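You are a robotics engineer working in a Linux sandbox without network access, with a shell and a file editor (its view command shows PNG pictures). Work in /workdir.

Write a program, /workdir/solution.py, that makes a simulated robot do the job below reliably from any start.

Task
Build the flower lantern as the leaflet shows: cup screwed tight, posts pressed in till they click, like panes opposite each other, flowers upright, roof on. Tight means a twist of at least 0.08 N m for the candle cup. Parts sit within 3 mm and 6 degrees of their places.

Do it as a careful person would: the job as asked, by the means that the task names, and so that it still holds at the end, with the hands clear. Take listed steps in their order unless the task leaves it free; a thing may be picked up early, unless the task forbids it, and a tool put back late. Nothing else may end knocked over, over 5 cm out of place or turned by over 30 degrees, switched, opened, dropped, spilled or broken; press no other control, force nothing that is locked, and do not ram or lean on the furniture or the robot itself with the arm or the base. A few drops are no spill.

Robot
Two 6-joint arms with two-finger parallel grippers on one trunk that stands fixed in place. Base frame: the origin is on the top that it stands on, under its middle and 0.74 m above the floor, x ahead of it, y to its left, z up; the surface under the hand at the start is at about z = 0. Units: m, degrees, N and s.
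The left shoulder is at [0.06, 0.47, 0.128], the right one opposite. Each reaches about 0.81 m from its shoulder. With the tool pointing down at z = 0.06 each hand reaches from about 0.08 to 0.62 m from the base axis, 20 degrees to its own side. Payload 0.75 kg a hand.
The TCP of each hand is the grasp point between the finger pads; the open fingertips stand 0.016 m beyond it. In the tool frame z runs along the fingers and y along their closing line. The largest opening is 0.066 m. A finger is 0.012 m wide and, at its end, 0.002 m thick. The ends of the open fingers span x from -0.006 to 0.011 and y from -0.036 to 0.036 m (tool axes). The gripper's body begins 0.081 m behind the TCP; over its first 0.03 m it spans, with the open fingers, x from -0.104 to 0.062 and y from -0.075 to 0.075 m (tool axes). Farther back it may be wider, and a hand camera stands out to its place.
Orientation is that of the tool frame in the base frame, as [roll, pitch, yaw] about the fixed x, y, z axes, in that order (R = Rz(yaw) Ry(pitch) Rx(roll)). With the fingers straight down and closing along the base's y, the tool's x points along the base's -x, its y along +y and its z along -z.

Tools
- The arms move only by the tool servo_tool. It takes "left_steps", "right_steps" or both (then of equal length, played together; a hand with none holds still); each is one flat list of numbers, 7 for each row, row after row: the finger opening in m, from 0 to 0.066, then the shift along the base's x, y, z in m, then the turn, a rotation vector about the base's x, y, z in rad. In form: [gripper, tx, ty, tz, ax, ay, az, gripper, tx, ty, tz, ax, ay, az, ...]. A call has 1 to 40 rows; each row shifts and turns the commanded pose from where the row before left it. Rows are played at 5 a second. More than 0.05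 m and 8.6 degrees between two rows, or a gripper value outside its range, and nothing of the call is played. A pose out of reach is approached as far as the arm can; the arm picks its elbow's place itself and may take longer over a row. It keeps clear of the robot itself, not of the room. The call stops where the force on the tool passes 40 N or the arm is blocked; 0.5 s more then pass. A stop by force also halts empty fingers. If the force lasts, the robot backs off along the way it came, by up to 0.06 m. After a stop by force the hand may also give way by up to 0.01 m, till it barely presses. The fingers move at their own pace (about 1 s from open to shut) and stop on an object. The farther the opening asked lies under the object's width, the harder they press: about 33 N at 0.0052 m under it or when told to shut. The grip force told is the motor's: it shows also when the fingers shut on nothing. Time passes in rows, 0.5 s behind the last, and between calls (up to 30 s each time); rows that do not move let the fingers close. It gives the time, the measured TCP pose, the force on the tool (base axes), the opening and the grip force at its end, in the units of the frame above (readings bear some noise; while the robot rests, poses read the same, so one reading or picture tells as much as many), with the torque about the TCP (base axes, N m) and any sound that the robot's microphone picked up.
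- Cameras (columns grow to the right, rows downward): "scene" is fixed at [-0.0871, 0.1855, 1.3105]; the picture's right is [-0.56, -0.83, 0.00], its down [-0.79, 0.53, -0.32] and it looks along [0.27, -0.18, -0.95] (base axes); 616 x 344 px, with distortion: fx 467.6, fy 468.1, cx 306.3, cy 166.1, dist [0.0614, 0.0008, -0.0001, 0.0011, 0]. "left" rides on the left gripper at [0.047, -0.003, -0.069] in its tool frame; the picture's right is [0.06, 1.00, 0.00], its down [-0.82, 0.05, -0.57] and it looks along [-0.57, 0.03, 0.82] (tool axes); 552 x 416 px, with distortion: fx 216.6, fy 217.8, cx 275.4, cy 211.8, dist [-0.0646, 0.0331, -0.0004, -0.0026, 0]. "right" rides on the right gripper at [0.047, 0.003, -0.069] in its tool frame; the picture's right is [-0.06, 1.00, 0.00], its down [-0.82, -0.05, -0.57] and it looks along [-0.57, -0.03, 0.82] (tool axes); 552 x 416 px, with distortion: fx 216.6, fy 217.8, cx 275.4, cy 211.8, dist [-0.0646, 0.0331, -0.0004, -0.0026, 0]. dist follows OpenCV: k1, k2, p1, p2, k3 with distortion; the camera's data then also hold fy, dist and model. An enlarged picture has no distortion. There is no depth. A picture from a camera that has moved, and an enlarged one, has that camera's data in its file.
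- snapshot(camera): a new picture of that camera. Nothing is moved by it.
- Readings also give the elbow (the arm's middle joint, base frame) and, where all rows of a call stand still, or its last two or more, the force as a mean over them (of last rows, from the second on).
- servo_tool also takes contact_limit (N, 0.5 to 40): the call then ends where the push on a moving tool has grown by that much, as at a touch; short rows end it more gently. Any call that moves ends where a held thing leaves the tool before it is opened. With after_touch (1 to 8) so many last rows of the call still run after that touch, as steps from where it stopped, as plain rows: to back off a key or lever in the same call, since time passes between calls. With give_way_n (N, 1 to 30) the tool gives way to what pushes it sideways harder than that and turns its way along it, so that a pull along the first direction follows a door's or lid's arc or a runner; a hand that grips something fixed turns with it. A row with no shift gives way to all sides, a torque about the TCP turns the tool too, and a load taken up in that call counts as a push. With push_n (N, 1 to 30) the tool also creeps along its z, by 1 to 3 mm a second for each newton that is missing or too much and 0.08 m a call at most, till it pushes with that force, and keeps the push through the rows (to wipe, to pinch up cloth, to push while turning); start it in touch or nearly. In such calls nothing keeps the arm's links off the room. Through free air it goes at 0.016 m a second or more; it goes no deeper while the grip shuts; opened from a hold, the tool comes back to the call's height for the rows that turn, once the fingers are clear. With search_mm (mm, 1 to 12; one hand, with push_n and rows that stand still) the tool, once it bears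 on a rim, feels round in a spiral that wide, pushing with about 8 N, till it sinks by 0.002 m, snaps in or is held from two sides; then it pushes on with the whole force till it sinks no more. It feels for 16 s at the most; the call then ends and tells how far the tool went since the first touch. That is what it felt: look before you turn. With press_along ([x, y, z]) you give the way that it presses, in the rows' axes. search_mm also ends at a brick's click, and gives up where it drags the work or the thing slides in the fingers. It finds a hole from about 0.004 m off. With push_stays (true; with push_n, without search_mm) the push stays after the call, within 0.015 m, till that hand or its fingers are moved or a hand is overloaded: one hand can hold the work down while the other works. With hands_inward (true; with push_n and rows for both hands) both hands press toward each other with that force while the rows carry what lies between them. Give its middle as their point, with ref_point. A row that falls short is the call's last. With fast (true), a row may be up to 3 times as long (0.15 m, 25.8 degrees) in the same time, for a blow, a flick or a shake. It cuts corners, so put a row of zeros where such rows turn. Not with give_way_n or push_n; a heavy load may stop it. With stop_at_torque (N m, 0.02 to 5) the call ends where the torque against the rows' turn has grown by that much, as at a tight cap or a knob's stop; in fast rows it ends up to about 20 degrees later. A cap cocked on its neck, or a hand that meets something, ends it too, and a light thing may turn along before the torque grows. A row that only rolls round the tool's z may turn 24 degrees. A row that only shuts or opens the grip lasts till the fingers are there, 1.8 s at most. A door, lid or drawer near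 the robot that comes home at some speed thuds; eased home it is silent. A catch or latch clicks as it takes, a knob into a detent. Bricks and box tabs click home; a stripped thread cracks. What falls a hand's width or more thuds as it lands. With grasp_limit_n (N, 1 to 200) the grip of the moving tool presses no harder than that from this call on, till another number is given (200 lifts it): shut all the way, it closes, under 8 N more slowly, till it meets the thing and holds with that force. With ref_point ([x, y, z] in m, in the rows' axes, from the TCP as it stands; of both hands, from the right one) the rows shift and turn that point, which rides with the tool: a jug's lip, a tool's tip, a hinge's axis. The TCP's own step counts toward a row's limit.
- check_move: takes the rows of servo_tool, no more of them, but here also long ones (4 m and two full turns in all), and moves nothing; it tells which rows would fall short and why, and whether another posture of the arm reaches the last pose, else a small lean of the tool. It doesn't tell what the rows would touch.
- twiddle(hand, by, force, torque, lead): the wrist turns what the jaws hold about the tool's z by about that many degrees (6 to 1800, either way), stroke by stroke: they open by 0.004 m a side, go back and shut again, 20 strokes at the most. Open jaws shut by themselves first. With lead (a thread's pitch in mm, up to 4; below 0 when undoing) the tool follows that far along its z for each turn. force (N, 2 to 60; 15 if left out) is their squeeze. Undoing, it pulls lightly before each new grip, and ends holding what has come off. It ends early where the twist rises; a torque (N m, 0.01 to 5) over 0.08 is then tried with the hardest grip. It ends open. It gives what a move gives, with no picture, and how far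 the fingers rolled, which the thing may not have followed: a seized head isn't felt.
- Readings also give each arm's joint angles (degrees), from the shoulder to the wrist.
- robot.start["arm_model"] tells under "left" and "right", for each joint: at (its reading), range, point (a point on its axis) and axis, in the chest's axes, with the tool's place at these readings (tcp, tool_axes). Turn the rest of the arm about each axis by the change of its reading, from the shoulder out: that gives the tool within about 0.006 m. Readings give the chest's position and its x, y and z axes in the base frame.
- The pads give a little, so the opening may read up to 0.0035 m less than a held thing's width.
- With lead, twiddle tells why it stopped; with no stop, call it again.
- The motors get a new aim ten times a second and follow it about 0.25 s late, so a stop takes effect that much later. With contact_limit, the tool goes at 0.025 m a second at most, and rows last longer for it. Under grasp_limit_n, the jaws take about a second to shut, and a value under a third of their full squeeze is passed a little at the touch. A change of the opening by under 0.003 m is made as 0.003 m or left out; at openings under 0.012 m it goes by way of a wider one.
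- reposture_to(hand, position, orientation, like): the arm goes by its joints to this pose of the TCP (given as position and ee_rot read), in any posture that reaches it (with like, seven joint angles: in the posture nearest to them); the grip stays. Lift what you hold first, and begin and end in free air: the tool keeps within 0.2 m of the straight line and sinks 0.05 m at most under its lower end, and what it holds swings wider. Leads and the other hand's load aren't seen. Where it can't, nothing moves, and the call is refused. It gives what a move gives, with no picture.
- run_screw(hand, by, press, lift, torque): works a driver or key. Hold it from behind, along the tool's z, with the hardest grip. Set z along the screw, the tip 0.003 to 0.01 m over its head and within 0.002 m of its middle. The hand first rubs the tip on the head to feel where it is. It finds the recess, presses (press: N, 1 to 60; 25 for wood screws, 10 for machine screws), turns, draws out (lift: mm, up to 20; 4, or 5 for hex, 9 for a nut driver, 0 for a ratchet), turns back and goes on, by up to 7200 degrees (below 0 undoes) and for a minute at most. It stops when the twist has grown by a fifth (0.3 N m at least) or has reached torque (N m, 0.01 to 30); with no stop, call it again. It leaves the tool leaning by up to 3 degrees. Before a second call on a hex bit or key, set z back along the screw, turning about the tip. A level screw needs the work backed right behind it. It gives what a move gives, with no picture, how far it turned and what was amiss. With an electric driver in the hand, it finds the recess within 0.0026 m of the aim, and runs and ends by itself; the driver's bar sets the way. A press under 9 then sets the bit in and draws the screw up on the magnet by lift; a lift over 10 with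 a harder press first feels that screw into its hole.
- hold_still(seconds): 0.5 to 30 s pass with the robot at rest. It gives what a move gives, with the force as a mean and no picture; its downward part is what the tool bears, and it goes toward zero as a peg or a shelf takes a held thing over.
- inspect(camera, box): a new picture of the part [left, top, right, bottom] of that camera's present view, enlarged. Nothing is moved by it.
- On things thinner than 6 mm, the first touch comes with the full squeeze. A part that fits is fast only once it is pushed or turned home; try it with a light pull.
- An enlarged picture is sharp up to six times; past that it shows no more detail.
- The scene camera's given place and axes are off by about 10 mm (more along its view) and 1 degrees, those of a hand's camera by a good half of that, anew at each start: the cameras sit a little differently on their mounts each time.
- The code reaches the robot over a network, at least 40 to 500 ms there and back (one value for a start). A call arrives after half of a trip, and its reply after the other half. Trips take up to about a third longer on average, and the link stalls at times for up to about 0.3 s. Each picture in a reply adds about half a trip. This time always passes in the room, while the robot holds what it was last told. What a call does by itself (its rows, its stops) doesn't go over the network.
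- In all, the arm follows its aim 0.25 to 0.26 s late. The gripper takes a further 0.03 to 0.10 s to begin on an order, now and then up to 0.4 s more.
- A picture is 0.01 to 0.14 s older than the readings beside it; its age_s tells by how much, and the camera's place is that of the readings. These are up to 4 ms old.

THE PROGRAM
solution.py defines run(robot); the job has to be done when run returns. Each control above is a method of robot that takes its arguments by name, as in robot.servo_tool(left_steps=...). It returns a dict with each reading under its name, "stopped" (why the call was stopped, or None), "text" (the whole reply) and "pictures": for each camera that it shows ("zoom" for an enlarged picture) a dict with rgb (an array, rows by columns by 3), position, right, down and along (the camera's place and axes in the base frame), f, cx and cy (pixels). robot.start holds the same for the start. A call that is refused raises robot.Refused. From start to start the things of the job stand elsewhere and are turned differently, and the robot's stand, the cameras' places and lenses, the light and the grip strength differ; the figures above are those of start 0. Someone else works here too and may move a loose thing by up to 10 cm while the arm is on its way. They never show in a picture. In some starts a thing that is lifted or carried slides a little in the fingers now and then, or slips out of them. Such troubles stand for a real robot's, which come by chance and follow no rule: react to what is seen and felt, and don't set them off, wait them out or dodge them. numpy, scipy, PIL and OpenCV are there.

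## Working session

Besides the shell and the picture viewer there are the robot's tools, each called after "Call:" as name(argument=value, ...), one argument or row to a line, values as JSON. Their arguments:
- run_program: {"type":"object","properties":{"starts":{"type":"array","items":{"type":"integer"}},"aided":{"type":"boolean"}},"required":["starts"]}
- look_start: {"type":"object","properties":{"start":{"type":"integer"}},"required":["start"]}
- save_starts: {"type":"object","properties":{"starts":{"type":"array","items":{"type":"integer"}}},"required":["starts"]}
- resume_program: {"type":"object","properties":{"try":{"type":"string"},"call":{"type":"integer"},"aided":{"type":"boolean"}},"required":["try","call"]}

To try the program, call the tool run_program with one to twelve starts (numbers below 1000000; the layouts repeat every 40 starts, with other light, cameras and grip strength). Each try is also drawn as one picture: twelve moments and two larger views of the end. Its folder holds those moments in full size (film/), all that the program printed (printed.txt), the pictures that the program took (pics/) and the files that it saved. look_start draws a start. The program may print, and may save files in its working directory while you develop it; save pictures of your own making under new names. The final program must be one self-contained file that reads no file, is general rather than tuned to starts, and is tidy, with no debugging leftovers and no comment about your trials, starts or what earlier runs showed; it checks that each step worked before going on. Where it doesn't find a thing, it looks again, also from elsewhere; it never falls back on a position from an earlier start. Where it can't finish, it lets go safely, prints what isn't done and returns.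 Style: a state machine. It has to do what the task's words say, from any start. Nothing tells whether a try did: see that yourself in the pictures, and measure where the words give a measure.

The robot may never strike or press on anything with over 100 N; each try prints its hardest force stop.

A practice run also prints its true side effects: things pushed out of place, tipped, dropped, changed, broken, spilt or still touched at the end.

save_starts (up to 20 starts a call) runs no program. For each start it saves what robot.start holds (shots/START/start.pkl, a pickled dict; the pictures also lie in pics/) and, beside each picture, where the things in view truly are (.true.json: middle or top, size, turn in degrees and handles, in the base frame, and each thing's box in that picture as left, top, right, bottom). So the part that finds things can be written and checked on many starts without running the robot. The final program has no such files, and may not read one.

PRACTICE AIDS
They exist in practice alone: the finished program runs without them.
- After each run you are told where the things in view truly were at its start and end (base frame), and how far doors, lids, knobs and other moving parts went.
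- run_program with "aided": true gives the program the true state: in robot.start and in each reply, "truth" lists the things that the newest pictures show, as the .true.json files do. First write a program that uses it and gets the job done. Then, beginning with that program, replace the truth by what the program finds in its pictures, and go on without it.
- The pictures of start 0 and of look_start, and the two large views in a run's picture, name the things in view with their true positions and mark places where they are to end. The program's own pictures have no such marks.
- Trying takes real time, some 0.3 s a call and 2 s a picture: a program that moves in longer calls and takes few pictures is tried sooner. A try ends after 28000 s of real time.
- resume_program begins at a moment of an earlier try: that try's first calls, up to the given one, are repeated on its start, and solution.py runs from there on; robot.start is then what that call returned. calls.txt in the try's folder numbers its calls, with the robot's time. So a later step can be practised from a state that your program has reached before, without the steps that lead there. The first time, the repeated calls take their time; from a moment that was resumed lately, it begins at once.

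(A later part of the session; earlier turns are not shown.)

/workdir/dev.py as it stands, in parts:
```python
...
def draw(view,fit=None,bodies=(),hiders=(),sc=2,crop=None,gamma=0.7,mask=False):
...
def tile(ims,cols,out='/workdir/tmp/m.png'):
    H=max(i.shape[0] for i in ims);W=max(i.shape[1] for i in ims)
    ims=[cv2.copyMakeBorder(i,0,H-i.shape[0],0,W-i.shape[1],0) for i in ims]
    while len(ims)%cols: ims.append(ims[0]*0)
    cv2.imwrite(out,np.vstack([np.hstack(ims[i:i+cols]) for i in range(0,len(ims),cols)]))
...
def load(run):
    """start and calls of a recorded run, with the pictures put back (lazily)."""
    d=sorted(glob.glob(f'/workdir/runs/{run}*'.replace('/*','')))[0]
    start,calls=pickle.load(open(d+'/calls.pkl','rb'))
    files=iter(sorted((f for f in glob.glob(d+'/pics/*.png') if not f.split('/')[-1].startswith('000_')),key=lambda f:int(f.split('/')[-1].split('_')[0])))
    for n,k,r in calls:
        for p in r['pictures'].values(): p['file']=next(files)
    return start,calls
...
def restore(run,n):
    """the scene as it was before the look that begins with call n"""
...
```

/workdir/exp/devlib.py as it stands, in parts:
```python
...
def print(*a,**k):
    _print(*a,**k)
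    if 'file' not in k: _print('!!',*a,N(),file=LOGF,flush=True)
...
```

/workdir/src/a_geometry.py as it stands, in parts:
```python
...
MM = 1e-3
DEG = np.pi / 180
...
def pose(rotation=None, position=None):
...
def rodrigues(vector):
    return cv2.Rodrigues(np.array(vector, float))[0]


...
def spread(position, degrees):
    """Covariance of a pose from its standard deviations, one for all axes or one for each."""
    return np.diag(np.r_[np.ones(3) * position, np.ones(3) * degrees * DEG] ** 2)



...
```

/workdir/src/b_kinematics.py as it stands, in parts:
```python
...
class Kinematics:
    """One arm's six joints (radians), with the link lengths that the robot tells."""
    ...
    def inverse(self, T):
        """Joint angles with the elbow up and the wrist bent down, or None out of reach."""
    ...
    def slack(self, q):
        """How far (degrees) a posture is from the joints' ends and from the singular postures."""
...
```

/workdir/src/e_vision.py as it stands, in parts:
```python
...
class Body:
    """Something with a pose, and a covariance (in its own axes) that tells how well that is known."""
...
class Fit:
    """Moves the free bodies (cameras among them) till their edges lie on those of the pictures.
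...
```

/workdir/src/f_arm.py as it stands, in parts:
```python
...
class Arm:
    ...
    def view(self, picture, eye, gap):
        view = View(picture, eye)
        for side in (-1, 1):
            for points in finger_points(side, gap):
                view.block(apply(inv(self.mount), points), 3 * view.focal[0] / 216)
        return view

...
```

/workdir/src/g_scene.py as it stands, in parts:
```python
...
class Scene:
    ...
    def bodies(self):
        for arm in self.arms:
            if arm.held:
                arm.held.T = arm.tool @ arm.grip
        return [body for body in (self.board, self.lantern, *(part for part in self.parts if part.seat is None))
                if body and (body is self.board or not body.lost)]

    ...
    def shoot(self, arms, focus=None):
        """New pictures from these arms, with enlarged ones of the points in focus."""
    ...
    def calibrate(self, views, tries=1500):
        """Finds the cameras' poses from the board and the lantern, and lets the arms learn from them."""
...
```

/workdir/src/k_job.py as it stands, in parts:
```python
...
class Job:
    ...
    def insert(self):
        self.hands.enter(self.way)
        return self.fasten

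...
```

```bash
cd /workdir && cat exp/devlib.py && cat dev.py && cat tmp/chk.py tmp/pics.py tmp/calls.py tmp/sum.py tmp/ed.py
```

```text
# ---------------------------------------------------------------- DEV
import pickle,time,copy,traceback
np.set_printoptions(precision=2,suppress=True,linewidth=200)
T0=time.time()
LOGF=open('log.txt','w'); R=[None]
def log(*a): print(*a,file=LOGF,flush=True)
def N(): return '#%d'%len(R[0].calls)
def six(T): return (as_six(T)*[1e3,1e3,1e3,57.3,57.3,57.3]).round(1).tolist()
class Rec:
    def __init__(s,robot): s.r=robot; s.start=robot.start; s.Refused=robot.Refused; s.calls=[]; s.last=robot.start
    def __getattr__(s,name):
        def f(**k):
            try: r=getattr(s.r,name)(**k)
            except s.Refused as e: s.calls.append((name,k,dict(refused=str(e),pictures={}))); raise
            c=dict(r); c['pictures']={n:{a:b for a,b in p.items() if a!='rgb'} for n,p in r.get('pictures',{}).items()}
            s.calls.append((name,k,c))
            if 'time' in r and 'left_position' in r: s.last=r
            extra=[(a,b) for a,b in r.items() if a in('heard',) or 'reach' in a or 'short' in a]
            if r.get('stopped') or extra: log('   ',N(),name,'STOP '+str(r.get('stopped'))[:200] if r.get('stopped') else '',str(extra)[:150])
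            return r
        return f
    def save(s): pickle.dump((s.start,s.calls),open('calls.pkl','wb')); pickle.dump(STATES,open('states.pkl','wb')); log('cpu',round(time.process_time()),'wall',round(time.time()-T0))
def wrap(cls,name,after=None,before=None):
    f=getattr(cls,name)
    @functools.wraps(f)
    def g(s,*a,**k):
        if before: before(s,*a,**k)
        r=f(s,*a,**k)
        if after: after(r,s,*a,**k)
        return r
    setattr(cls,name,g)
TRACE=[None,None,[]]
def _trace(r,s,*a,**k):
    if TRACE[0] is not None and s.held:
        o=inv(TRACE[1].goal(TRACE[0]))@s.tool@s.grip; TRACE[2].append('%.1f,%.1f,%.1f|%.0f'%(*(o[:3,3]*1e3),s.push))
wrap(Arm,'play',_trace)
def traced(name):
    f=getattr(Handler,name)
    def g(s,way,*a,**k):
        TRACE[:]=[way,s,[]]; r='exc'
        try: r=f(s,way,*a,**k); return r
        finally: log('  ',name,N(),r,' '.join(TRACE[2][-2 if name=='hover' else 0:]),'(%d)'%len(TRACE[2])); TRACE[0]=None
    setattr(Handler,name,g)
for n in('sink','press','hover'): traced(n)
QUIET=[0]
def quiet(cls,name):
    f=getattr(cls,name)
    def g(*a,**k):
        QUIET[0]+=1
        try: return f(*a,**k)
        finally: QUIET[0]-=1
    setattr(cls,name,g)
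quiet(Finder,'best_fit'); quiet(Finder,'find_lantern'); quiet(Finder,'survey')
_measure=Scene.measure
def measure(s,part,views,cov,T=None,tries=1500,**k):
    T0=part.T if T is None else T; b=_measure(s,part,views,cov,T,tries,**k)
    if not QUIET[0] and (tries!=400 or b.support<0.55): log('   measure' if tries!=400 else '   LOW',getattr(part,'name','lantern'),N(),six(inv(T0)@b.T),'sup %.2f n %.0f'%(b.support,b.count))
    return b
Scene.measure=measure
wrap(Scene,'calibrate',lambda f,s,*a,**k:QUIET[0] or log('   calib',N(),*['%s %.1f/%.1f %d/%d'%(e.arm.hand[0],apart(p,e.T)[0]*1e3,apart(p,e.T)[1],*f.seen_by(e)) for e,p in zip(f.free[:-1],f.prior)],'pl %.2f'%f.support.get(s.lantern,0),[six(inv(s.board.T)@s.lantern.T)[i] for i in(0,1,5)]))
wrap(Finder,'best_fit',lambda b,s,p,*a:log('   found',p.name,N(),b and '%s tilt %.0f sup %.2f/%d score %.2f'%(b.T[:3,3]*1e3,angle(b.T[:3,2],EZ),b.support,b.count,b.score)))
wrap(Finder,'survey',lambda v,s,*a:log('survey',six(s.scene.board.T),[len(a.sightings) for a in s.scene.arms],''.join(p.name[0] for p in s.scene.parts[4:8])))
wrap(Finder,'wick_evidence',lambda r,*a:log('   wick %.2f'%r))
wrap(Handler,'tighten',lambda r,*a:log('   twist',r))
wrap(Handler,'screw_stroke',lambda r,s,w:log('   stroke',N(),r,'z %.1f'%(w.part.T[2,3]*1e3-30.4),'push',w.arm.push,'twist',w.arm.twist,'gap %.1f'%(w.arm.gap*1e3)))
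wrap(Handler,'pick',lambda r,s,w:log('   picked',N(),'gap %.1f'%(w.arm.gap*1e3),'grip',R[0].last[w.arm.hand+'_grasp_force']))
wrap(Scene,'set_seat',before=lambda s,p,seat:log('RESULT',p.name,N(),six(inv(s.lantern.T@seat)@p.T)))
for n in('survey','search','carry','set_down','insert','screw','press','lower','check','finish','recover','give_up'): wrap(Job,n,before=lambda s,n=n:log('>',n,N(),'t',R[0].last['time']))
wrap(Job,'fetch',before=lambda s:log('== fetch',N(),s.way.part.name,s.way.arm.hand,'direct' if s.way.seat is not None else 'rest','cost %.1f tilt %.0f short %.0f'%(s.way.cost,angle(s.way.grasp[:3,2],-EZ),s.way.short*1e3)))
_print=print
def print(*a,**k):
    _print(*a,**k)
    if 'file' not in k: _print('!!',*a,N(),file=LOGF,flush=True)
STATES={}
def _state(s,arms,focus=None):
    STATES[len(R[0].calls)]=copy.deepcopy(dict(board=s.board.T,lantern=(s.lantern.T,s.lantern.cov),parts=[([CUP,CANDLE,POST,PANE,ROOF].index(p.kind),{k:v for k,v in p.__dict__.items() if k not in('kind','shape')}) for p in s.parts],
          arms=[dict({k:v for k,v in a.__dict__.items() if k not in('robot','kin','held','sightings')},held=None if a.held is None else s.parts.index(a.held)) for a in s.arms],args=([s.arms.index(a) for a in arms],focus)))
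    for v,a in zip(STATES[len(R[0].calls)]['arms'],s.arms): v['sightings']=list(a.sightings)
wrap(Scene,'shoot',before=_state)
def run(robot):
    R[0]=robot=Rec(robot)
    try: Job(robot).run()
    except Exception: log(traceback.format_exc()); raise
    finally: robot.save()
import glob,pickle,json
for f in sorted(glob.glob('/workdir/src/*.py')): exec(compile(open(f).read(),f,'exec'))
np.set_printoptions(precision=3,suppress=True,linewidth=200)
def readpose(r,h): return pose(Rotation.from_euler('xyz',r[h+'_ee_rot'],degrees=True).as_matrix(),r[h+'_position'])
def campose(p):
    R=np.column_stack([p['right'],p['down'],p['along']]); u,_,v=np.linalg.svd(R)
    return pose(u@v,p['position'])
def draw(view,fit=None,bodies=(),hiders=(),sc=2,crop=None,gamma=0.7,mask=False):
    im=((view.rgb[:,:,::-1]/255.)**gamma*255).astype(np.uint8)
    if mask: im[view.blocked>0]=im[view.blocked>0]//2+np.array([60,0,0],np.uint8)
    im=cv2.resize(im,None,fx=sc,fy=sc,interpolation=cv2.INTER_CUBIC)
    def dot(p,c): cv2.circle(im,(int(((p[0]+.5)*sc-.5)*16),int(((p[1]+.5)*sc-.5)*16)),14,c,-1,cv2.LINE_AA,4)
    for b in bodies:
        for p in Match(view,b,hiders).at: dot(p,(255,255,0))
    if fit is not None:
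        for m in fit.matches:
            if m.view is view:
                for p,f in zip(view.project(apply(m.body.T,m.points)),m.found): dot(p,(0,255,0) if f else (0,0,255))
    if crop is not None: im=im[int(crop[1]*sc):int(crop[3]*sc),int(crop[0]*sc):int(crop[2]*sc)]
    return im
def tile(ims,cols,out='/workdir/tmp/m.png'):
    H=max(i.shape[0] for i in ims);W=max(i.shape[1] for i in ims)
    ims=[cv2.copyMakeBorder(i,0,H-i.shape[0],0,W-i.shape[1],0) for i in ims]
    while len(ims)%cols: ims.append(ims[0]*0)
    cv2.imwrite(out,np.vstack([np.hstack(ims[i:i+cols]) for i in range(0,len(ims),cols)]))
def mount(D,h):
    L=[l for l in D['log'] if l['tag'].startswith('finger') and l['cam']==h][:6]
    N=nudge(np.mean([as_six(inv(readpose(l['read'],h))@campose(l['pic'])) for l in D['log'] if l['cam']==h],0))
    eye=Body(None,N.copy(),spread(5*MM,0.6))
    Fit([(View(l['pic'],eye),Body(finger_shape(l['read'][h+'_finger_gap']),np.eye(4))) for l in L],[eye],tries=3000)
    return N,eye.T
def mask(v,M,gap):
    for s in(-1,1):
        for Q in finger_points(s,gap): v.block(apply(inv(M),Q),3*v.focal[0]/216)
def load(run):
    """start and calls of a recorded run, with the pictures put back (lazily)."""
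    d=sorted(glob.glob(f'/workdir/runs/{run}*'.replace('/*','')))[0]
    start,calls=pickle.load(open(d+'/calls.pkl','rb'))
    files=iter(sorted((f for f in glob.glob(d+'/pics/*.png') if not f.split('/')[-1].startswith('000_')),key=lambda f:int(f.split('/')[-1].split('_')[0])))
    for n,k,r in calls:
        for p in r['pictures'].values(): p['file']=next(files)
    return start,calls
def pic(calls,n): return cv2.imread(next(iter(calls[n-1][2]['pictures'].values()))['file'])
class Halt(BaseException): pass
class Replay:
    """gives back the recorded replies from call number first+1 on"""
    class Refused(Exception): pass
    def __init__(s,run,first=0,last=10**9):
        s.start,s.rec=load(run); s.n=first; s.last=last
    def __getattr__(s,name):
        def f(**k):
            if s.n>=min(s.last,len(s.rec)): raise Halt()
            n,k0,r=s.rec[s.n]; s.n+=1
            assert n==name,(s.n,n,name)
            if 'refused' in r: raise Replay.Refused(r['refused'])
            r=dict(r); r['pictures']={a:dict(p,rgb=cv2.imread(p['file'])[:,:,::-1].copy()) for a,p in r['pictures'].items()}
            return r
        return f
def restore(run,n):
    """the scene as it was before the look that begins with call n"""
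    d=sorted(glob.glob(f'/workdir/runs/{run}*'.replace('/*','')))[0]; S=pickle.load(open(d+'/states.pkl','rb'))[n-1]
    robot=Replay(run); Arm.take_command=lambda s:None; sc=Scene(robot); robot.n=n-1
    sc.board=Body(board_shape(),S['board']); sc.lantern=Body(plinth_shape(),*S['lantern'])
    for k,d in S['parts']:
        p=Part([CUP,CANDLE,POST,PANE,ROOF][k],''); p.__dict__.update(d); sc.parts.append(p)
    for p in sc.parts:
        if p.seat is not None: sc.set_seat(p,p.seat)
    for a,v in zip(sc.arms,S['arms']):
        a.__dict__.update(v); a.held=None if v['held'] is None else sc.parts[v['held']]
    return sc,S['args']
import sys; sys.path.insert(0,'/workdir')
from dev import *
run,n=sys.argv[1],int(sys.argv[2])
S=pickle.load(open(f'runs/{run}/states.pkl','rb')); first=max(k for k in S if k<n)+1
sc,(arms,focus)=restore(run,first); sc.board.name='board'
part=min((p for p in sc.parts if p.seat is None),key=lambda p:norm(p.T[:2,3]-sc.lantern.T[:2,3]))
views=sc.look([sc.arms[i] for i in arms],focus,doubted=part)
rel=lambda T:(as_six(inv(sc.lantern.T)@T)*[1e3,1e3,1e3,57.3,57.3,57.3]).round(1)
print(part.name,'prior',rel(part.T))
hid=[b for b in sc.bodies() if b is not part]
body=Body(part.shape,part.T,part.cov); fit=Fit([(v,body) for v in views],[body],hid,tries=1500)
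print(rel(body.T),fit.support[body],np.sqrt(np.diag(fit.covariance(body)))*[1e3,1e3,1e3,57,57,57])
tile([cv2.flip(draw(v,fit,sc=1.3),-1) for v in views],2)
import sys; sys.path.insert(0,'/workdir')
from dev import *
s,c=load(sys.argv[1]); g=lambda im:((im/255.)**0.75*255).astype(np.uint8)
tile([cv2.flip(g(pic(c,int(n))),-1) for n in sys.argv[3:]],int(sys.argv[2]))
import sys,pickle,numpy as np
np.set_printoptions(precision=1,suppress=True,linewidth=200)
run,a,b=sys.argv[1],int(sys.argv[2]),int(sys.argv[3])
start,calls=pickle.load(open(f'runs/{run}/calls.pkl','rb'))
for i in range(a,b+1):
    n,k,r=calls[i-1]
    s='%d %s '%(i,n)
    for h in('left','right'):
        if h+'_steps' in k and h+'_position' in r:
            st=np.array(k[h+'_steps']).reshape(-1,7)
            s+='%s rows %d g%.0f d%s pos %s rot %s F %s gap %.1f'%(h[0],len(st),st[-1,0]*1e3,st[:,1:4].sum(0)*1e3,np.array(r[h+'_position'])*1e3,np.array(r[h+'_ee_rot']),np.array(r[h+'_ft_force']),r[h+'_finger_gap']*1e3)
    print(s,r.get('stopped') or '',r.get('heard',''),r.get('refused',''))
import sys,glob,re
for d in sorted(glob.glob(f'/workdir/runs/{sys.argv[1]}_start*'),key=lambda d:int(d.split('start')[1])):
    L=open(d+'/log.txt').read().split('\n'); out=[]; ins=False
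    for l in L:
        if l.startswith('== fetch'): w=l.split(); out.append(' '+{'cup':'U','candle':'C','post':'P','lavender':'L','heather':'H','roof':'R'}[w[3]]+('l' if ' left ' in l else 'r')+('' if 'direct' in l else '~'))
        if l.startswith('> '): ins=l.startswith('> insert')
        if ins and l.startswith('   sink') and 'False' in l: out.append('x')
        if l.startswith('   stroke'): out.append('.')
        if l.startswith('   twist'): out.append('(%s)'%l.split()[1])
        if l.startswith('!! Setback'): out.append('!')
        if 'Traceback' in l: out.append(' CRASH')
    print(d.split('start')[1].rjust(3),''.join(out),'OK' if any('is built' in l for l in L) else 'FAIL',L[-2] if len(L)>1 else '')
def sub(f,a,b):
    f='/workdir/src/'+f+'.py' if '/' not in f else f
    s=open(f).read(); assert s.count(a)==1,(f,a,s.count(a)); open(f,'w').write(s.replace(a,b))
def between(f,a,b,new):
    f='/workdir/src/'+f+'.py' if '/' not in f else f; s=open(f).read(); i=s.index(a); j=s.index(b,i); open(f,'w').write(s[:i]+new+s[j:])
```

```bash
cd /workdir && grep -n "" runs/022_start18/log.txt | tail -120 | cut -c1-200
```

```text
233:   calib #724 r 0.4/0.1 552/666 l 0.4/0.1 843/991 pl 0.83 [2.6, 0.5, 0.4]
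234:   measure lavender pane #724 [-0.1, -0.0, -3.2, -0.1, -0.0, -0.5] sup 0.97 n 313
235:   measure lavender pane #724 [-0.1, -0.0, 0.4, -0.1, -0.0, -0.5] sup 0.97 n 313
236:   measure lavender pane #724 [-0.1, -0.0, 0.2, -0.0, -0.1, 0.0] sup 0.97 n 313
237:RESULT lavender pane #724 [0.0, 0.0, 0.0, 0.0, 0.0, 0.0]
238:!! The lavender pane is in place. #724
239:== fetch #724 heather pane right direct cost 3.2 tilt 50 short 8
240:   calib #729 r 0.8/0.1 657/731 pl 0.91 [2.4, 0.6, 0.3]
241:   LOW heather pane #729 [-0.6, 0.1, -0.1, 0.0, 0.4, 0.4] sup 0.15 n 51
242:   measure heather pane #729 [0.4, -0.2, 0.3, -0.1, -0.2, 0.0] sup 1.00 n 259
243:!! Setback in "fetch": the heather pane is not where it was #729
244:> recover #729 t 1250.3
245:> search #734 t 1256.8
246:   calib #737 r 0.1/0.0 247/287 pl 0.80 [2.5, 0.4, 0.4]
247:   calib #740 r 0.1/0.0 212/243 pl 0.84 [2.4, 0.4, 0.4]
248:   calib #743 r 0.1/0.0 337/408 pl 0.75 [2.2, 0.4, 0.6]
249:   found heather pane #743 [ 322.37 -199.29   11.61] tilt 0 sup 0.96/103 score 1.42
250:   calib #748 r 0.5/0.1 834/962 pl 0.84 [2.1, 0.6, 0.7]
251:   calib #753 r 0.4/0.0 609/712 pl 0.82 [2.4, 0.4, 0.5]
252:   found heather pane #753 [ 322.68 -199.42   10.88] tilt 0 sup 0.87/387 score 1.31
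253:== fetch #753 heather pane right direct cost 3.2 tilt 50 short 8
254:   calib #758 r 0.7/0.1 659/683 pl 0.94 [2.2, 0.6, 0.5]
255:   LOW heather pane #758 [-0.3, 0.2, -0.3, 0.0, 0.3, 0.3] sup 0.20 n 48
256:   measure heather pane #758 [0.1, 0.0, 0.3, 0.2, -0.0, 0.0] sup 0.99 n 260
257:!! Setback in "fetch": the heather pane is not where it was #758
258:> recover #758 t 1318.1
259:> search #763 t 1324.6
260:   calib #766 r 0.3/0.1 288/349 pl 0.75 [2.3, 0.2, 0.5]
261:   calib #769 r 0.1/0.0 246/305 pl 0.70 [2.4, 0.2, 0.4]
262:   calib #772 r 0.1/0.0 315/367 pl 0.79 [2.2, 0.2, 0.9]
263:   found heather pane #772 [ 322.51 -199.25   12.11] tilt 0 sup 0.96/107 score 1.42
264:   calib #777 r 0.7/0.1 964/1239 pl 0.72 [2.8, 1.0, 0.0]
265:   calib #781 r 0.2/0.1 606/658 pl 0.93 [2.6, 0.8, 0.4]
266:   found heather pane #781 [ 322.26 -198.99   10.71] tilt 0 sup 0.59/390 score 1.00
267:== fetch #781 heather pane right direct cost 3.2 tilt 50 short 8
268:   calib #786 r 0.4/0.1 620/660 pl 0.90 [2.3, 0.9, 0.4]
269:   LOW heather pane #786 [-1.5, 0.7, 0.0, 0.2, 0.9, -0.4] sup 0.19 n 51
270:   measure heather pane #786 [-0.0, 0.0, 0.0, -0.2, 0.0, -0.1] sup 0.95 n 209
271:!! Setback in "fetch": the heather pane is not where it was #786
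272:> recover #786 t 1383.5
273:> search #790 t 1388.0
274:   calib #793 r 0.4/0.0 301/368 pl 0.75 [2.6, 0.5, 0.5]
275:   calib #796 r 0.1/0.0 282/363 pl 0.69 [2.6, 0.5, 0.5]
276:   calib #799 r 0.1/0.0 275/292 pl 0.91 [2.5, 0.3, 0.4]
277:   found heather pane #799 [ 322.69 -199.17   12.49] tilt 0 sup 0.93/120 score 1.39
278:   calib #803 r 0.5/0.0 510/535 pl 0.95 [2.5, 0.4, 0.1]
279:   calib #807 r 0.5/0.0 849/979 pl 0.84 [2.2, 0.9, 0.7]
280:   found heather pane #807 None
281:!! Setback in "choose": the heather pane is not where it was #807
282:> recover #807 t 1429.6
283:> search #811 t 1436.1
284:   calib #814 r 0.1/0.0 255/294 pl 0.79 [2.3, 0.7, 0.6]
285:   calib #817 r 0.1/0.0 212/245 pl 0.82 [2.2, 0.6, 0.6]
286:   calib #820 r 0.2/0.1 337/416 pl 0.74 [2.1, 0.5, 0.6]
287:   found heather pane #820 [ 322.22 -199.31   11.67] tilt 0 sup 0.96/101 score 1.42
288:   calib #824 r 0.3/0.1 615/661 pl 0.94 [2.2, 0.9, 0.6]
289:   calib #828 r 0.3/0.0 845/969 pl 0.84 [2.1, 1.1, 0.8]
290:   found heather pane #828 None
291:!! Setback in "choose": the heather pane is not where it was #828
292:> recover #828 t 1474.8
293:> search #832 t 1481.4
294:   calib #835 r 0.3/0.0 298/366 pl 0.73 [2.3, 0.7, 0.8]
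295:   calib #838 r 0.1/0.0 249/316 pl 0.68 [2.2, 0.7, 0.7]
296:   calib #841 r 0.1/0.0 318/362 pl 0.80 [2.1, 0.6, 1.0]
297:   found heather pane #841 [ 322.49 -199.28   12.09] tilt 0 sup 0.95/109 score 1.41
298:   calib #846 r 0.5/0.1 965/1230 pl 0.72 [2.8, 1.3, 0.1]
299:   calib #850 r 0.1/0.1 607/652 pl 0.94 [2.5, 0.9, 0.5]
300:   found heather pane #850 [ 322.27 -198.86   10.57] tilt 0 sup 0.59/384 score 1.01
301:== fetch #850 heather pane right direct cost 3.2 tilt 50 short 8
302:   calib #855 r 0.4/0.1 622/654 pl 0.91 [2.2, 1.1, 0.5]
303:   LOW heather pane #855 [-0.1, -0.5, -0.5, -0.4, -0.1, 0.0] sup 0.15 n 52
304:   measure heather pane #855 [-0.1, 0.1, 0.1, -0.0, 0.0, -0.1] sup 0.96 n 211
305:!! Setback in "fetch": the heather pane is not where it was #855
306:> recover #855 t 1542.3
307:> search #859 t 1546.7
308:   calib #862 r 0.3/0.0 297/367 pl 0.71 [2.5, 0.6, 0.5]
309:   calib #865 r 0.1/0.0 282/367 pl 0.68 [2.5, 0.7, 0.5]
310:   calib #868 r 0.2/0.0 275/293 pl 0.92 [2.5, 0.6, 0.5]
311:   found heather pane #868 [ 322.62 -199.31   12.46] tilt 0 sup 0.94/121 score 1.40
312:   calib #872 r 0.1/0.0 438/484 pl 0.92 [2.4, 0.8, 0.4]
313:   calib #876 r 0.1/0.1 598/647 pl 0.94 [2.3, 0.9, 0.5]
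314:   found heather pane #876 None
315:!! Setback in "choose": the heather pane is not where it was #876
316:> recover #876 t 1583.8
317:> search #880 t 1589.0
318:   calib #884 r 0.1/0.0 253/298 pl 0.78 [2.4, 0.7, 0.4]
319:   calib #887 r 0.2/0.0 213/244 pl 0.83 [2.3, 0.7, 0.4]
320:   calib #890 r 0.2/0.1 339/413 pl 0.75 [2.3, 0.8, 0.5]
321:   found heather pane #890 [ 322.28 -199.2    11.82] tilt 0 sup 0.96/101 score 1.42
322:   calib #895 r 0.6/0.1 945/1235 pl 0.70 [2.8, 1.4, -0.1]
323:   calib #899 r 0.2/0.1 613/660 pl 0.93 [2.5, 1.0, 0.5]
324:   found heather pane #899 [ 322.15 -198.87   10.59] tilt 0 sup 0.61/384 score 1.02
325:== fetch #899 heather pane right direct cost 3.2 tilt 50 short 8
326:   calib #904 r 0.2/0.1 624/657 pl 0.88 [2.3, 1.2, 0.4]
327:   LOW heather pane #904 [-0.6, 0.5, -0.3, 0.0, 0.2, -0.2] sup 0.24 n 53
328:   measure heather pane #904 [-0.0, 0.0, 0.0, -0.1, 0.0, 0.0] sup 0.96 n 213
329:!! Setback in "fetch": the heather pane is not where it was #904
330:> recover #904 t 1650.7
331:> search #908 t 1655.1
332:   calib #911 r 0.3/0.0 288/352 pl 0.74 [2.5, 0.8, 0.6]
333:   calib #914 r 0.1/0.0 262/325 pl 0.71 [2.4, 0.8, 0.5]
334:   calib #917 r 0.2/0.1 317/363 pl 0.79 [2.2, 0.7, 0.8]
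335:   found heather pane #917 [ 322.61 -198.94   12.21] tilt 0 sup 0.96/108 score 1.42
336:   calib #921 r 0.4/0.1 514/542 pl 0.96 [2.2, 0.7, 0.4]
337:   calib #925 r 0.3/0.1 586/634 pl 0.94 [2.2, 1.0, 0.6]
338:   found heather pane #925 None
339:!! Setback in "choose": the heather pane is not where it was #925
340:> recover #925 t 1689.9
341:> search #929 t 1695.0
342:   calib #933 r 0.3/0.1 295/365 pl 0.72 [2.5, 0.7, 0.6]
343:   calib #936 r 0.0/0.0 282/365 pl 0.69 [2.5, 0.8, 0.5]
344:   calib #939 r 0.3/0.0 268/288 pl 0.88 [2.4, 0.6, 0.5]
345:   found heather pane #939 [ 322.51 -199.24   12.81] tilt 0 sup 0.94/115 score 1.40
346:   calib #943 r 0.2/0.0 850/976 pl 0.84 [2.0, 1.1, 0.8]
347:   calib #947 r 0.3/0.0 440/469 pl 0.93 [2.1, 1.1, 0.5]
348:   found heather pane #947 None
349:!! Setback in "choose": the heather pane is not where it was #947
350:> give_up #947 t 1736.8
351:!! Not done: heather pane, heather pane, roof #952
352:cpu 166 wall 1964
```

```bash
cd /workdir && cat > tmp/miss.py <<'E'
import sys; sys.path.insert(0,'/workdir')
from dev import *
run=sys.argv[1]; ims=[]
for n in map(int,sys.argv[2:]):
    S=pickle.load(open(f'runs/{run}/states.pkl','rb')); first=max(k for k in S if k<n)+1
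    sc,(arms,focus)=restore(run,first); sc.board.name='board'
    for p in sc.parts:
        if p.name=='heather pane': p.lost=False
    views=sc.shoot([sc.arms[i] for i in arms],focus); sc.calibrate(views)
    wide=list({view.eye: view for view in reversed(views)}.values())
    worst=None
    for part in sc.bodies():
        if part is sc.board: continue
        body=Body(part.shape,part.T,part.cov+spread(1*MM,1)); fit=Fit([(v,body) for v in wide],[body],[b for b in sc.bodies() if b is not part],tries=400)
        print(getattr(part,'name','lantern'),part.T[:3,3],fit.support[body],fit.count[body])
        if fit.count[body]>30 and (worst is None or fit.support[body]<worst[0]): worst=(fit.support[body],fit)
    ims+=[cv2.flip(draw(v,worst[1],sc=1.4,gamma=1),-1) for v in wide]
tile(ims,2)
E
OMP_NUM_THREADS=1 python tmp/miss.py 022_start18 729 807
```

```text
lantern [ 0.388 -0.045 -0.   ] 0.9077526987242396 101.9
heather pane [ 0.323 -0.199  0.011] 0.14677103718199613 51.099999999999994
heather pane [ 0.441 -0.326  0.011] 0.9987195902688861 78.1
roof [0.444 0.134 0.011] 0.0 0.0
lantern [ 0.388 -0.045 -0.   ] 0.8215035699286012 238.1
heather pane [ 0.323 -0.199  0.012] 0.7183098591549297 63.89999999999999
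heather pane [ 0.441 -0.327  0.011] 1.0 18.0
roof [0.444 0.134 0.011] 0.7142857142857143 17.5
```

View /workdir/tmp/m.png

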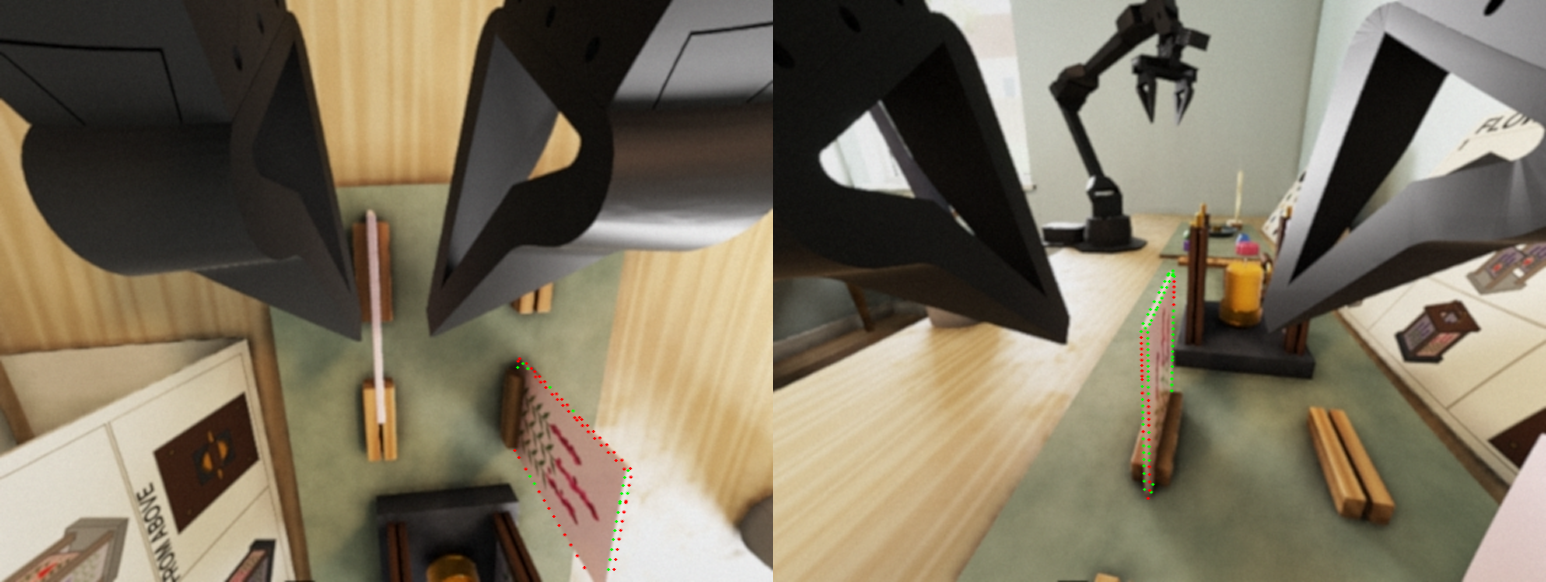

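```bash
cd /workdir && for s in 17 18 32; do echo "--- $s"; grep -n -B8 -A12 "cup is not where" runs/022_start$s/log.txt | cut -c1-170; done
```

```text
--- 17
4-   found candle #60 [279.38 295.81  12.9 ] tilt 1 sup 0.85/126 score 1.31
5-   found cup #60 [187.09 207.67  -2.92] tilt 20 sup 0.78/191 score 1.18
6-   calib #64 l 0.0/0.0 49/50 pl 0.00 [-0.2, 0.1, -0.1]
7-   calib #68 l 0.9/0.1 242/265 pl 0.00 [-0.2, 0.1, -0.1]
8-   found cup #68 [186.33 215.67  -0.54] tilt 0 sup 0.78/826 score 1.20
9-== fetch #68 cup left direct cost 1.0 tilt 0 short 0
10-   calib #73 l 1.0/0.0 296/322 pl 1.00 [-0.2, 0.1, -0.1]
11-   measure cup #73 [3.9, 0.7, 2.3, -0.6, 5.8, 0.0] sup 0.07 n 459
12:!! Setback in "fetch": the cup is not where it was #73
13-> recover #73 t 158.7
14-> search #77 t 162.7
15-   calib #82 l 0.1/0.0 122/133 pl 0.92 [-0.1, 0.0, -0.0]
16-   calib #85 l 0.2/0.1 168/189 pl 0.85 [-0.1, 0.1, -0.0]
17-   calib #88 l 0.2/0.0 274/311 pl 0.96 [-0.1, 0.0, 0.0]
18-   found cup #88 [ 87.39 208.39  -5.59] tilt 8 sup 0.86/83 score 1.32
19-   calib #92 l 0.0/0.0 0/0 pl 0.00 [-0.1, 0.0, 0.0]
20-   calib #96 l 0.0/0.0 12/13 pl 0.00 [-0.1, 0.0, 0.0]
21-   found cup #96 [ 89.36 209.69  -0.09] tilt 0 sup 0.81/850 score 1.23
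22-== fetch #96 cup left direct cost 0.9 tilt 0 short 0
23-   calib #101 l 0.3/0.0 142/160 pl 0.00 [-0.1, 0.0, 0.0]
24-   measure cup #101 [0.0, 0.3, 0.1, 0.2, 1.6, 0.0] sup 0.65 n 434
--- 18
4-   found candle #60 [196.46 170.52  -0.46] tilt 1 sup 0.90/150 score 1.36
5-   found cup #60 [321.75 103.39  12.52] tilt 22 sup 0.94/172 score 1.34
6-   calib #65 l 0.8/0.2 334/339 pl 0.97 [0.2, -0.2, -0.1]
7-   calib #70 l 1.1/0.2 298/321 pl 0.91 [0.2, -0.2, -0.1]
8-   found cup #70 [321.03 111.32  10.23] tilt 1 sup 0.79/812 score 1.25
9-== fetch #70 cup left rest cost 0.9 tilt 0 short 0
10-   calib #74 l 0.1/0.0 121/129 pl 0.99 [0.1, -0.3, -0.1]
11-   measure cup #74 [-0.5, -0.0, 1.0, -1.0, 0.8, 0.0] sup 0.00 n 464
12:!! Setback in "fetch": the cup is not where it was #74
13-> recover #74 t 183.5
14-> search #78 t 188.0
15-   calib #81 l 0.5/0.0 297/360 pl 1.00 [0.1, -0.3, -0.1]
16-   calib #84 l 0.2/0.0 259/303 pl 0.88 [0.0, -0.2, -0.0]
17-   calib #87 l 0.2/0.0 279/296 pl 0.95 [-0.0, -0.2, 0.0]
18-   found cup #87 [312.89 179.05  12.6 ] tilt 3 sup 0.92/120 score 1.38
19-   calib #91 l 1.5/0.1 802/876 pl 0.00 [-0.0, -0.2, 0.0]
20-   calib #95 l 0.3/0.1 451/490 pl 0.00 [-0.0, -0.2, 0.0]
21-   found cup #95 [313.41 182.11   7.13] tilt 1 sup 0.80/793 score 1.26
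22-== fetch #95 cup left rest cost 1.2 tilt 0 short 0
23-   calib #100 l 0.4/0.1 140/152 pl 1.00 [-0.0, -0.2, 0.0]
24-   measure cup #100 [-1.5, 2.6, 3.4, 1.4, -0.1, -0.0] sup 0.70 n 438
--- 32
1-> survey #2 t 1.6
2-survey [366.6, 112.5, 0.0, 0.0, 0.0, -2.0] [7, 7] lhhl
3-   found roof #61 [438.19 278.79  10.86] tilt 0 sup 0.92/503 score 1.38
4-   found candle #61 [566.87 438.35   0.86] tilt 1 sup 0.94/54 score 1.40
5-   found cup #61 [190.65 342.01  -3.3 ] tilt 1 sup 0.80/158 score 1.26
6-   calib #66 l 0.3/0.0 164/204 pl 0.00 [-0.4, -0.0, -0.0]
7-   calib #70 l 1.2/0.0 100/104 pl 0.00 [-0.4, -0.0, -0.0]
8-   found cup #70 None
9:!! Setback in "choose": the cup is not where it was #70
10-> recover #70 t 146.3
11-> search #74 t 154.3
12-   calib #78 l 0.1/0.0 113/125 pl 0.91 [-0.3, -0.1, -0.0]
13-   calib #81 l 0.2/0.1 250/282 pl 0.95 [-0.2, -0.1, -0.0]
14-   calib #84 l 0.1/0.0 227/257 pl 0.85 [-0.2, -0.3, -0.1]
15-   found cup #84 [134.36 310.98  -6.12] tilt 31 sup 0.94/41 score 1.34
16-   calib #88 l 0.6/0.2 323/398 pl 0.00 [-0.2, -0.3, -0.1]
17-   calib #92 l 0.4/0.0 214/260 pl 0.00 [-0.2, -0.3, -0.1]
18-   found cup #92 [136.35 318.84  -0.09] tilt 0 sup 0.80/848 score 1.12
19-== fetch #92 cup left direct cost 2.0 tilt 0 short 0
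20-   calib #96 l 0.6/0.1 99/115 pl 1.00 [-0.2, -0.3, -0.1]
21-   measure cup #96 [-0.3, -1.0, -0.1, -1.3, 0.1, -0.0] sup 0.64 n 449
```

```bash
cd /workdir && grep -n -B8 -A22 "held back" runs/022_start17/log.txt | cut -c1-220; python - <<'E'
import pickle,numpy as np
s,c=pickle.load(open('/workdir/runs/022_start17/calls.pkl','rb'))
print(c[482][2]['text'][:900]); print(np.array(c[482][1].get('left_steps',c[482][1].get('right_steps'))).reshape(-1,7).round(3))
E
```

```text
148-   calib #480 l 0.5/0.1 358/473 r 0.3/0.1 490/606 pl 0.72 [1.7, -2.4, -0.5]
149-   measure post #480 [0.9, -2.9, 0.2, -2.0, -0.6, 0.1] sup 0.96 n 638
150-   measure post #480 [0.9, -3.0, 0.1, -2.0, -0.6, 0.1] sup 0.96 n 638
151-   measure post #480 [0.0, -0.0, -0.0, -0.0, -0.0, -0.0] sup 0.96 n 638
152-RESULT post #480 [0.0, 0.2, 0.0, -0.0, -0.0, -0.1]
153-!! The post is in place. #480
154-== fetch #480 post left direct cost 0.1 tilt 0 short 0
155-    #483 servo_tool  [('left hand out of reach, approached as far as the arm can', 'row 3 (row 3: the arm is stretched; short by 0.007 m and 1.0 degrees)')]
156:!! Setback in "fetch": the left arm is held back #483
157-> recover #483 t 831.4
158-== fetch #487 post left direct cost 0.1 tilt 0 short 0
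159-!! Setback in "fetch": the left arm finds no free way #488
160-> recover #488 t 840.2
161-== fetch #492 post left direct cost 0.1 tilt 0 short 0
162-!! Setback in "fetch": the left arm finds no free way #493
163-> recover #493 t 853.1
164-== fetch #497 post left direct cost 0.1 tilt 0 short 0
165-!! Setback in "fetch": the left arm finds no free way #498
166-> recover #498 t 866.1
167-== fetch #502 post left direct cost 0.1 tilt 0 short 0
168-   calib #507 l 0.4/0.0 480/493 pl 0.00 [1.7, -2.4, -0.5]
169-   measure post #507 [-0.0, 0.0, 0.1, -0.0, 0.0, 0.1] sup 0.95 n 271
170-   picked #511 gap 15.2 grip 32.1
171-> carry #513 t 896.3
172-   hover #517 True -2.1,2.5,20.6|-4 0.7,0.1,20.4|-3 (2)
173-   calib #523 l 0.3/0.0 393/448 r 0.9/0.1 943/1031 pl 0.89 [1.3, -2.3, -0.4]
174-   measure post #523 [5.3, -0.3, -0.0, -0.3, -2.9, 0.0] sup 0.89 n 508
175-   hover #524 True 1.1,-0.2,20.3|-2 (1)
176-   calib #530 l 0.2/0.0 405/470 r 0.7/0.1 930/1023 pl 0.87 [1.3, -2.3, -0.4]
177-   measure post #530 [0.2, -0.0, 0.4, 0.0, -0.0, -0.3] sup 0.88 n 520
178-> insert #530 t 917.4
time: 831.4
left_position: [0.4353, 0.096, 0.219]
left_ee_rot: [178.3, -2.6, 86.4]
left_ft_force: [-2.3, 2.4, -0.2]
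left_torque: [-0.19, -0.07, -0.02]
left_finger_gap: 0.0382
left_grasp_force: 0.1
left_joint angles: [46.1, 49.1, 0.0, 13.3, -3.5, 118.1, -49.2]
left_elbow: [0.2442, 0.2791, 0.279]
left hand out of reach, approached as far as the arm can: row 3 (row 3: the arm is stretched; short by 0.007 m and 1.0 degrees)
right_position: [0.2524, -0.3672, 0.3116]
right_ee_rot: [178.5, 0.2, -135.0]
right_ft_force: [3.4, 2.3, 1.8]
right_torque: [-0.01, -0.16, -0.03]
right_finger_gap: 0.066
right_grasp_force: 0.1
right_joint angles: [26.8, -24.2, 0.0, 97.7, 1.5, 106.8, -17.9]
right_elbow: [-0.0011, -0.5009, 0.426]
left joints allow a turn about the tool's z of: [120.0, -220.0]
chest position: [0.0001, 0.0, 0.128]
chest axes: [[1.0, 0.0, 0.0], [0.0, 1.0, 0.0], [0.0, 0.0, 1.0]]
[[ 0.038  0.005  0.004  0.011 -0.    -0.023 -0.003]
 [ 0.038  0.005  0.005  0.011  0.    -0.023 -0.002]
 [ 0.038  0.005  0.005  0.011  0.    -0.022 -0.001]
 [ 0.038  0.004  0.005  0.011  0.001 -0.022 -0.   ]
 [ 0.038  0.004  0.007  0.    -0.003  0.002  0.051]
 [ 0.038  0.004  0.007 -0.    -0.003  0.002  0.051]
 [ 0.038  0.004  0.008 -0.    -0.003  0.002  0.051]
 [ 0.038  0.004  0.008 -0.    -0.003  0.002  0.051]
 [ 0.038  0.003  0.008 -0.    -0.003  0.002  0.051]
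 [ 0.038  0.003  0.008 -0.    -0.003  0.002  0.051]
 [ 0.038  0.003  0.008 -0.    -0.003  0.002  0.051]
 [ 0.038  0.003  0.008 -0.    -0.003  0.002  0.051]
 [ 0.038  0.002  0.008 -0.001 -0.003  0.002  0.051]
 [ 0.038  0.002  0.008 -0.001 -0.003  0.002  0.051]
 [ 0.038  0.002  0.008 -0.001 -0.003  0.002  0.051]
 [ 0.038  0.002  0.008 -0.001 -0.003  0.002  0.051]
 [ 0.038  0.001  0.008 -0.001 -0.003  0.002  0.051]
 [ 0.038  0.001  0.008 -0.001 -0.003  0.002  0.051]
 [ 0.038  0.001  0.008 -0.001 -0.003  0.002  0.051]
 [ 0.038  0.001  0.008 -0.001 -0.003  0.002  0.051]
 [ 0.038  0.     0.008 -0.001 -0.003  0.002  0.051]
 [ 0.038  0.     0.008 -0.001 -0.003  0.002  0.051]
 [ 0.038 -0.     0.008 -0.001 -0.003  0.002  0.052]
 [ 0.038 -0.     0.008 -0.001 -0.003  0.002  0.052]
 [ 0.038 -0.001  0.008 -0.001 -0.003  0.002  0.052]
 [ 0.038 -0.001  0.008 -0.001 -0.003  0.002  0.052]
 [ 0.038 -0.001  0.008 -0.002 -0.003  0.002  0.052]
 [ 0.038 -0.001  0.008 -0.002 -0.003  0.002  0.052]
 [ 0.038 -0.001  0.008 -0.002 -0.003  0.002  0.052]
 [ 0.038 -0.002  0.008 -0.002 -0.003  0.002  0.052]
 [ 0.038 -0.002  0.008 -0.002 -0.002  0.002  0.052]
 [ 0.038 -0.002  0.008 -0.002 -0.002  0.002  0.052]
 [ 0.038 -0.002  0.008 -0.002 -0.002  0.002  0.052]
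 [ 0.038 -0.003  0.008 -0.002 -0.002  0.002  0.052]
 [ 0.038 -0.003  0.008 -0.002 -0.002  0.002  0.052]
 [ 0.038  0.    -0.    -0.015 -0.     0.    -0.001]
 [ 0.038 -0.     0.    -0.015 -0.     0.    -0.001]
 [ 0.038  0.     0.     0.     0.     0.     0.   ]]
```

```bash
cd /workdir && cat > tmp/st.py <<'E'
import sys; sys.path.insert(0,'/workdir')
from dev import *
s,c=pickle.load(open('runs/022_start17/calls.pkl','rb'))
K=Kinematics(s,'left'); print('bend',K.bend/DEG,'limits',K.limits/DEG,K.upper,K.fore,K.hand)
S=pickle.load(open('runs/022_start17/states.pkl','rb')); k=max(k for k in S if k<483); aim=S[k]['arms'][0]['aim']; print(k,S[k]['arms'][0]['sag']/DEG)
for n in range(k+1,484):
    name,a,r=c[n-1]
    if 'left_steps' in a:
        for i,row in enumerate(np.reshape(a['left_steps'],(-1,7))):
            aim=pose(rodrigues(row[4:])@aim[:3,:3],aim[:3,3]+row[1:4]); q=K.inverse(aim)
            if i<8: print(n,i,aim[:3,3],None if q is None else (q/DEG,K.slack(q)))
E
python tmp/st.py; grep -h "out of reach" runs/0{18,19,20,22}*/log.txt | cut -c1-200 | awk '{$1="";print}' | sed 's/[0-9.]\+/N/g' | sort | uniq -c | sort -rn | head
```

```text
bend 11.219677793336558 limits [[-175.  175.]
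 [-104.   70.]
 [   2.  178.]
 [-175.  175.]
 [-105.  126.]
 [-175.  175.]] 0.3058561916979939 0.2999916832180519 0.19972135589365497
474 [ 0.13  -1.293  1.702 -0.285 -1.7   -1.009]
483 0 [0.425 0.09  0.203] (array([ 46.619,  38.881,  36.014,  -1.319, 104.313, -48.535]), np.float64(16.79449348680854))
483 1 [0.43  0.095 0.214] (array([ 46.236,  38.929,  33.768,  -2.297, 105.598, -49.352]), np.float64(14.547947051390032))
483 2 [0.435 0.1   0.225] (array([ 45.853,  38.976,  31.521,  -3.274, 106.883, -50.169]), np.float64(12.301400615971211))
483 3 [0.439 0.105 0.236] (array([ 45.47 ,  39.024,  29.275,  -4.252, 108.168, -50.987]), np.float64(10.054854180552619))
483 4 [0.443 0.112 0.236] (array([ 44.538,  38.108,  30.941,  -4.134, 107.498, -48.924]), np.float64(11.721580163557482))
483 5 [0.447 0.12  0.236] (array([ 43.606,  37.193,  32.608,  -4.017, 106.827, -46.862]), np.float64(13.388306146562229))
483 6 [0.451 0.127 0.236] (array([ 42.675,  36.278,  34.275,  -3.899, 106.156, -44.8  ]), np.float64(15.055032129567074))
483 7 [0.454 0.135 0.235] (array([ 41.743,  35.362,  35.941,  -3.781, 105.485, -42.737]), np.float64(16.721758112572058))
     43  servo_tool [('left hand out of reach, approached as far as the arm can', "row N (row N: the arm would meet the robot's body; short by N m and N degrees)")]
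     17  Setback in "recover": a pose is out of reach #N
      3  servo_tool [('left hand out of reach, approached as far as the arm can', 'row N (row N: the arm is stretched; short by N m and N degrees)')]
      3  While giving up: a pose is out of reach #N
      2  Setback in "insert": a pose is out of reach #N
      1  servo_tool [('right hand out of reach, approached as far as the arm can', 'row N (row N: the arm is stretched; short by N m and N degrees)')]
      1  servo_tool [('right hand out of reach, approached as far as the arm can', 'row N (row N: joint N at its end (N is at the shoulder); short by N m and N degr
```

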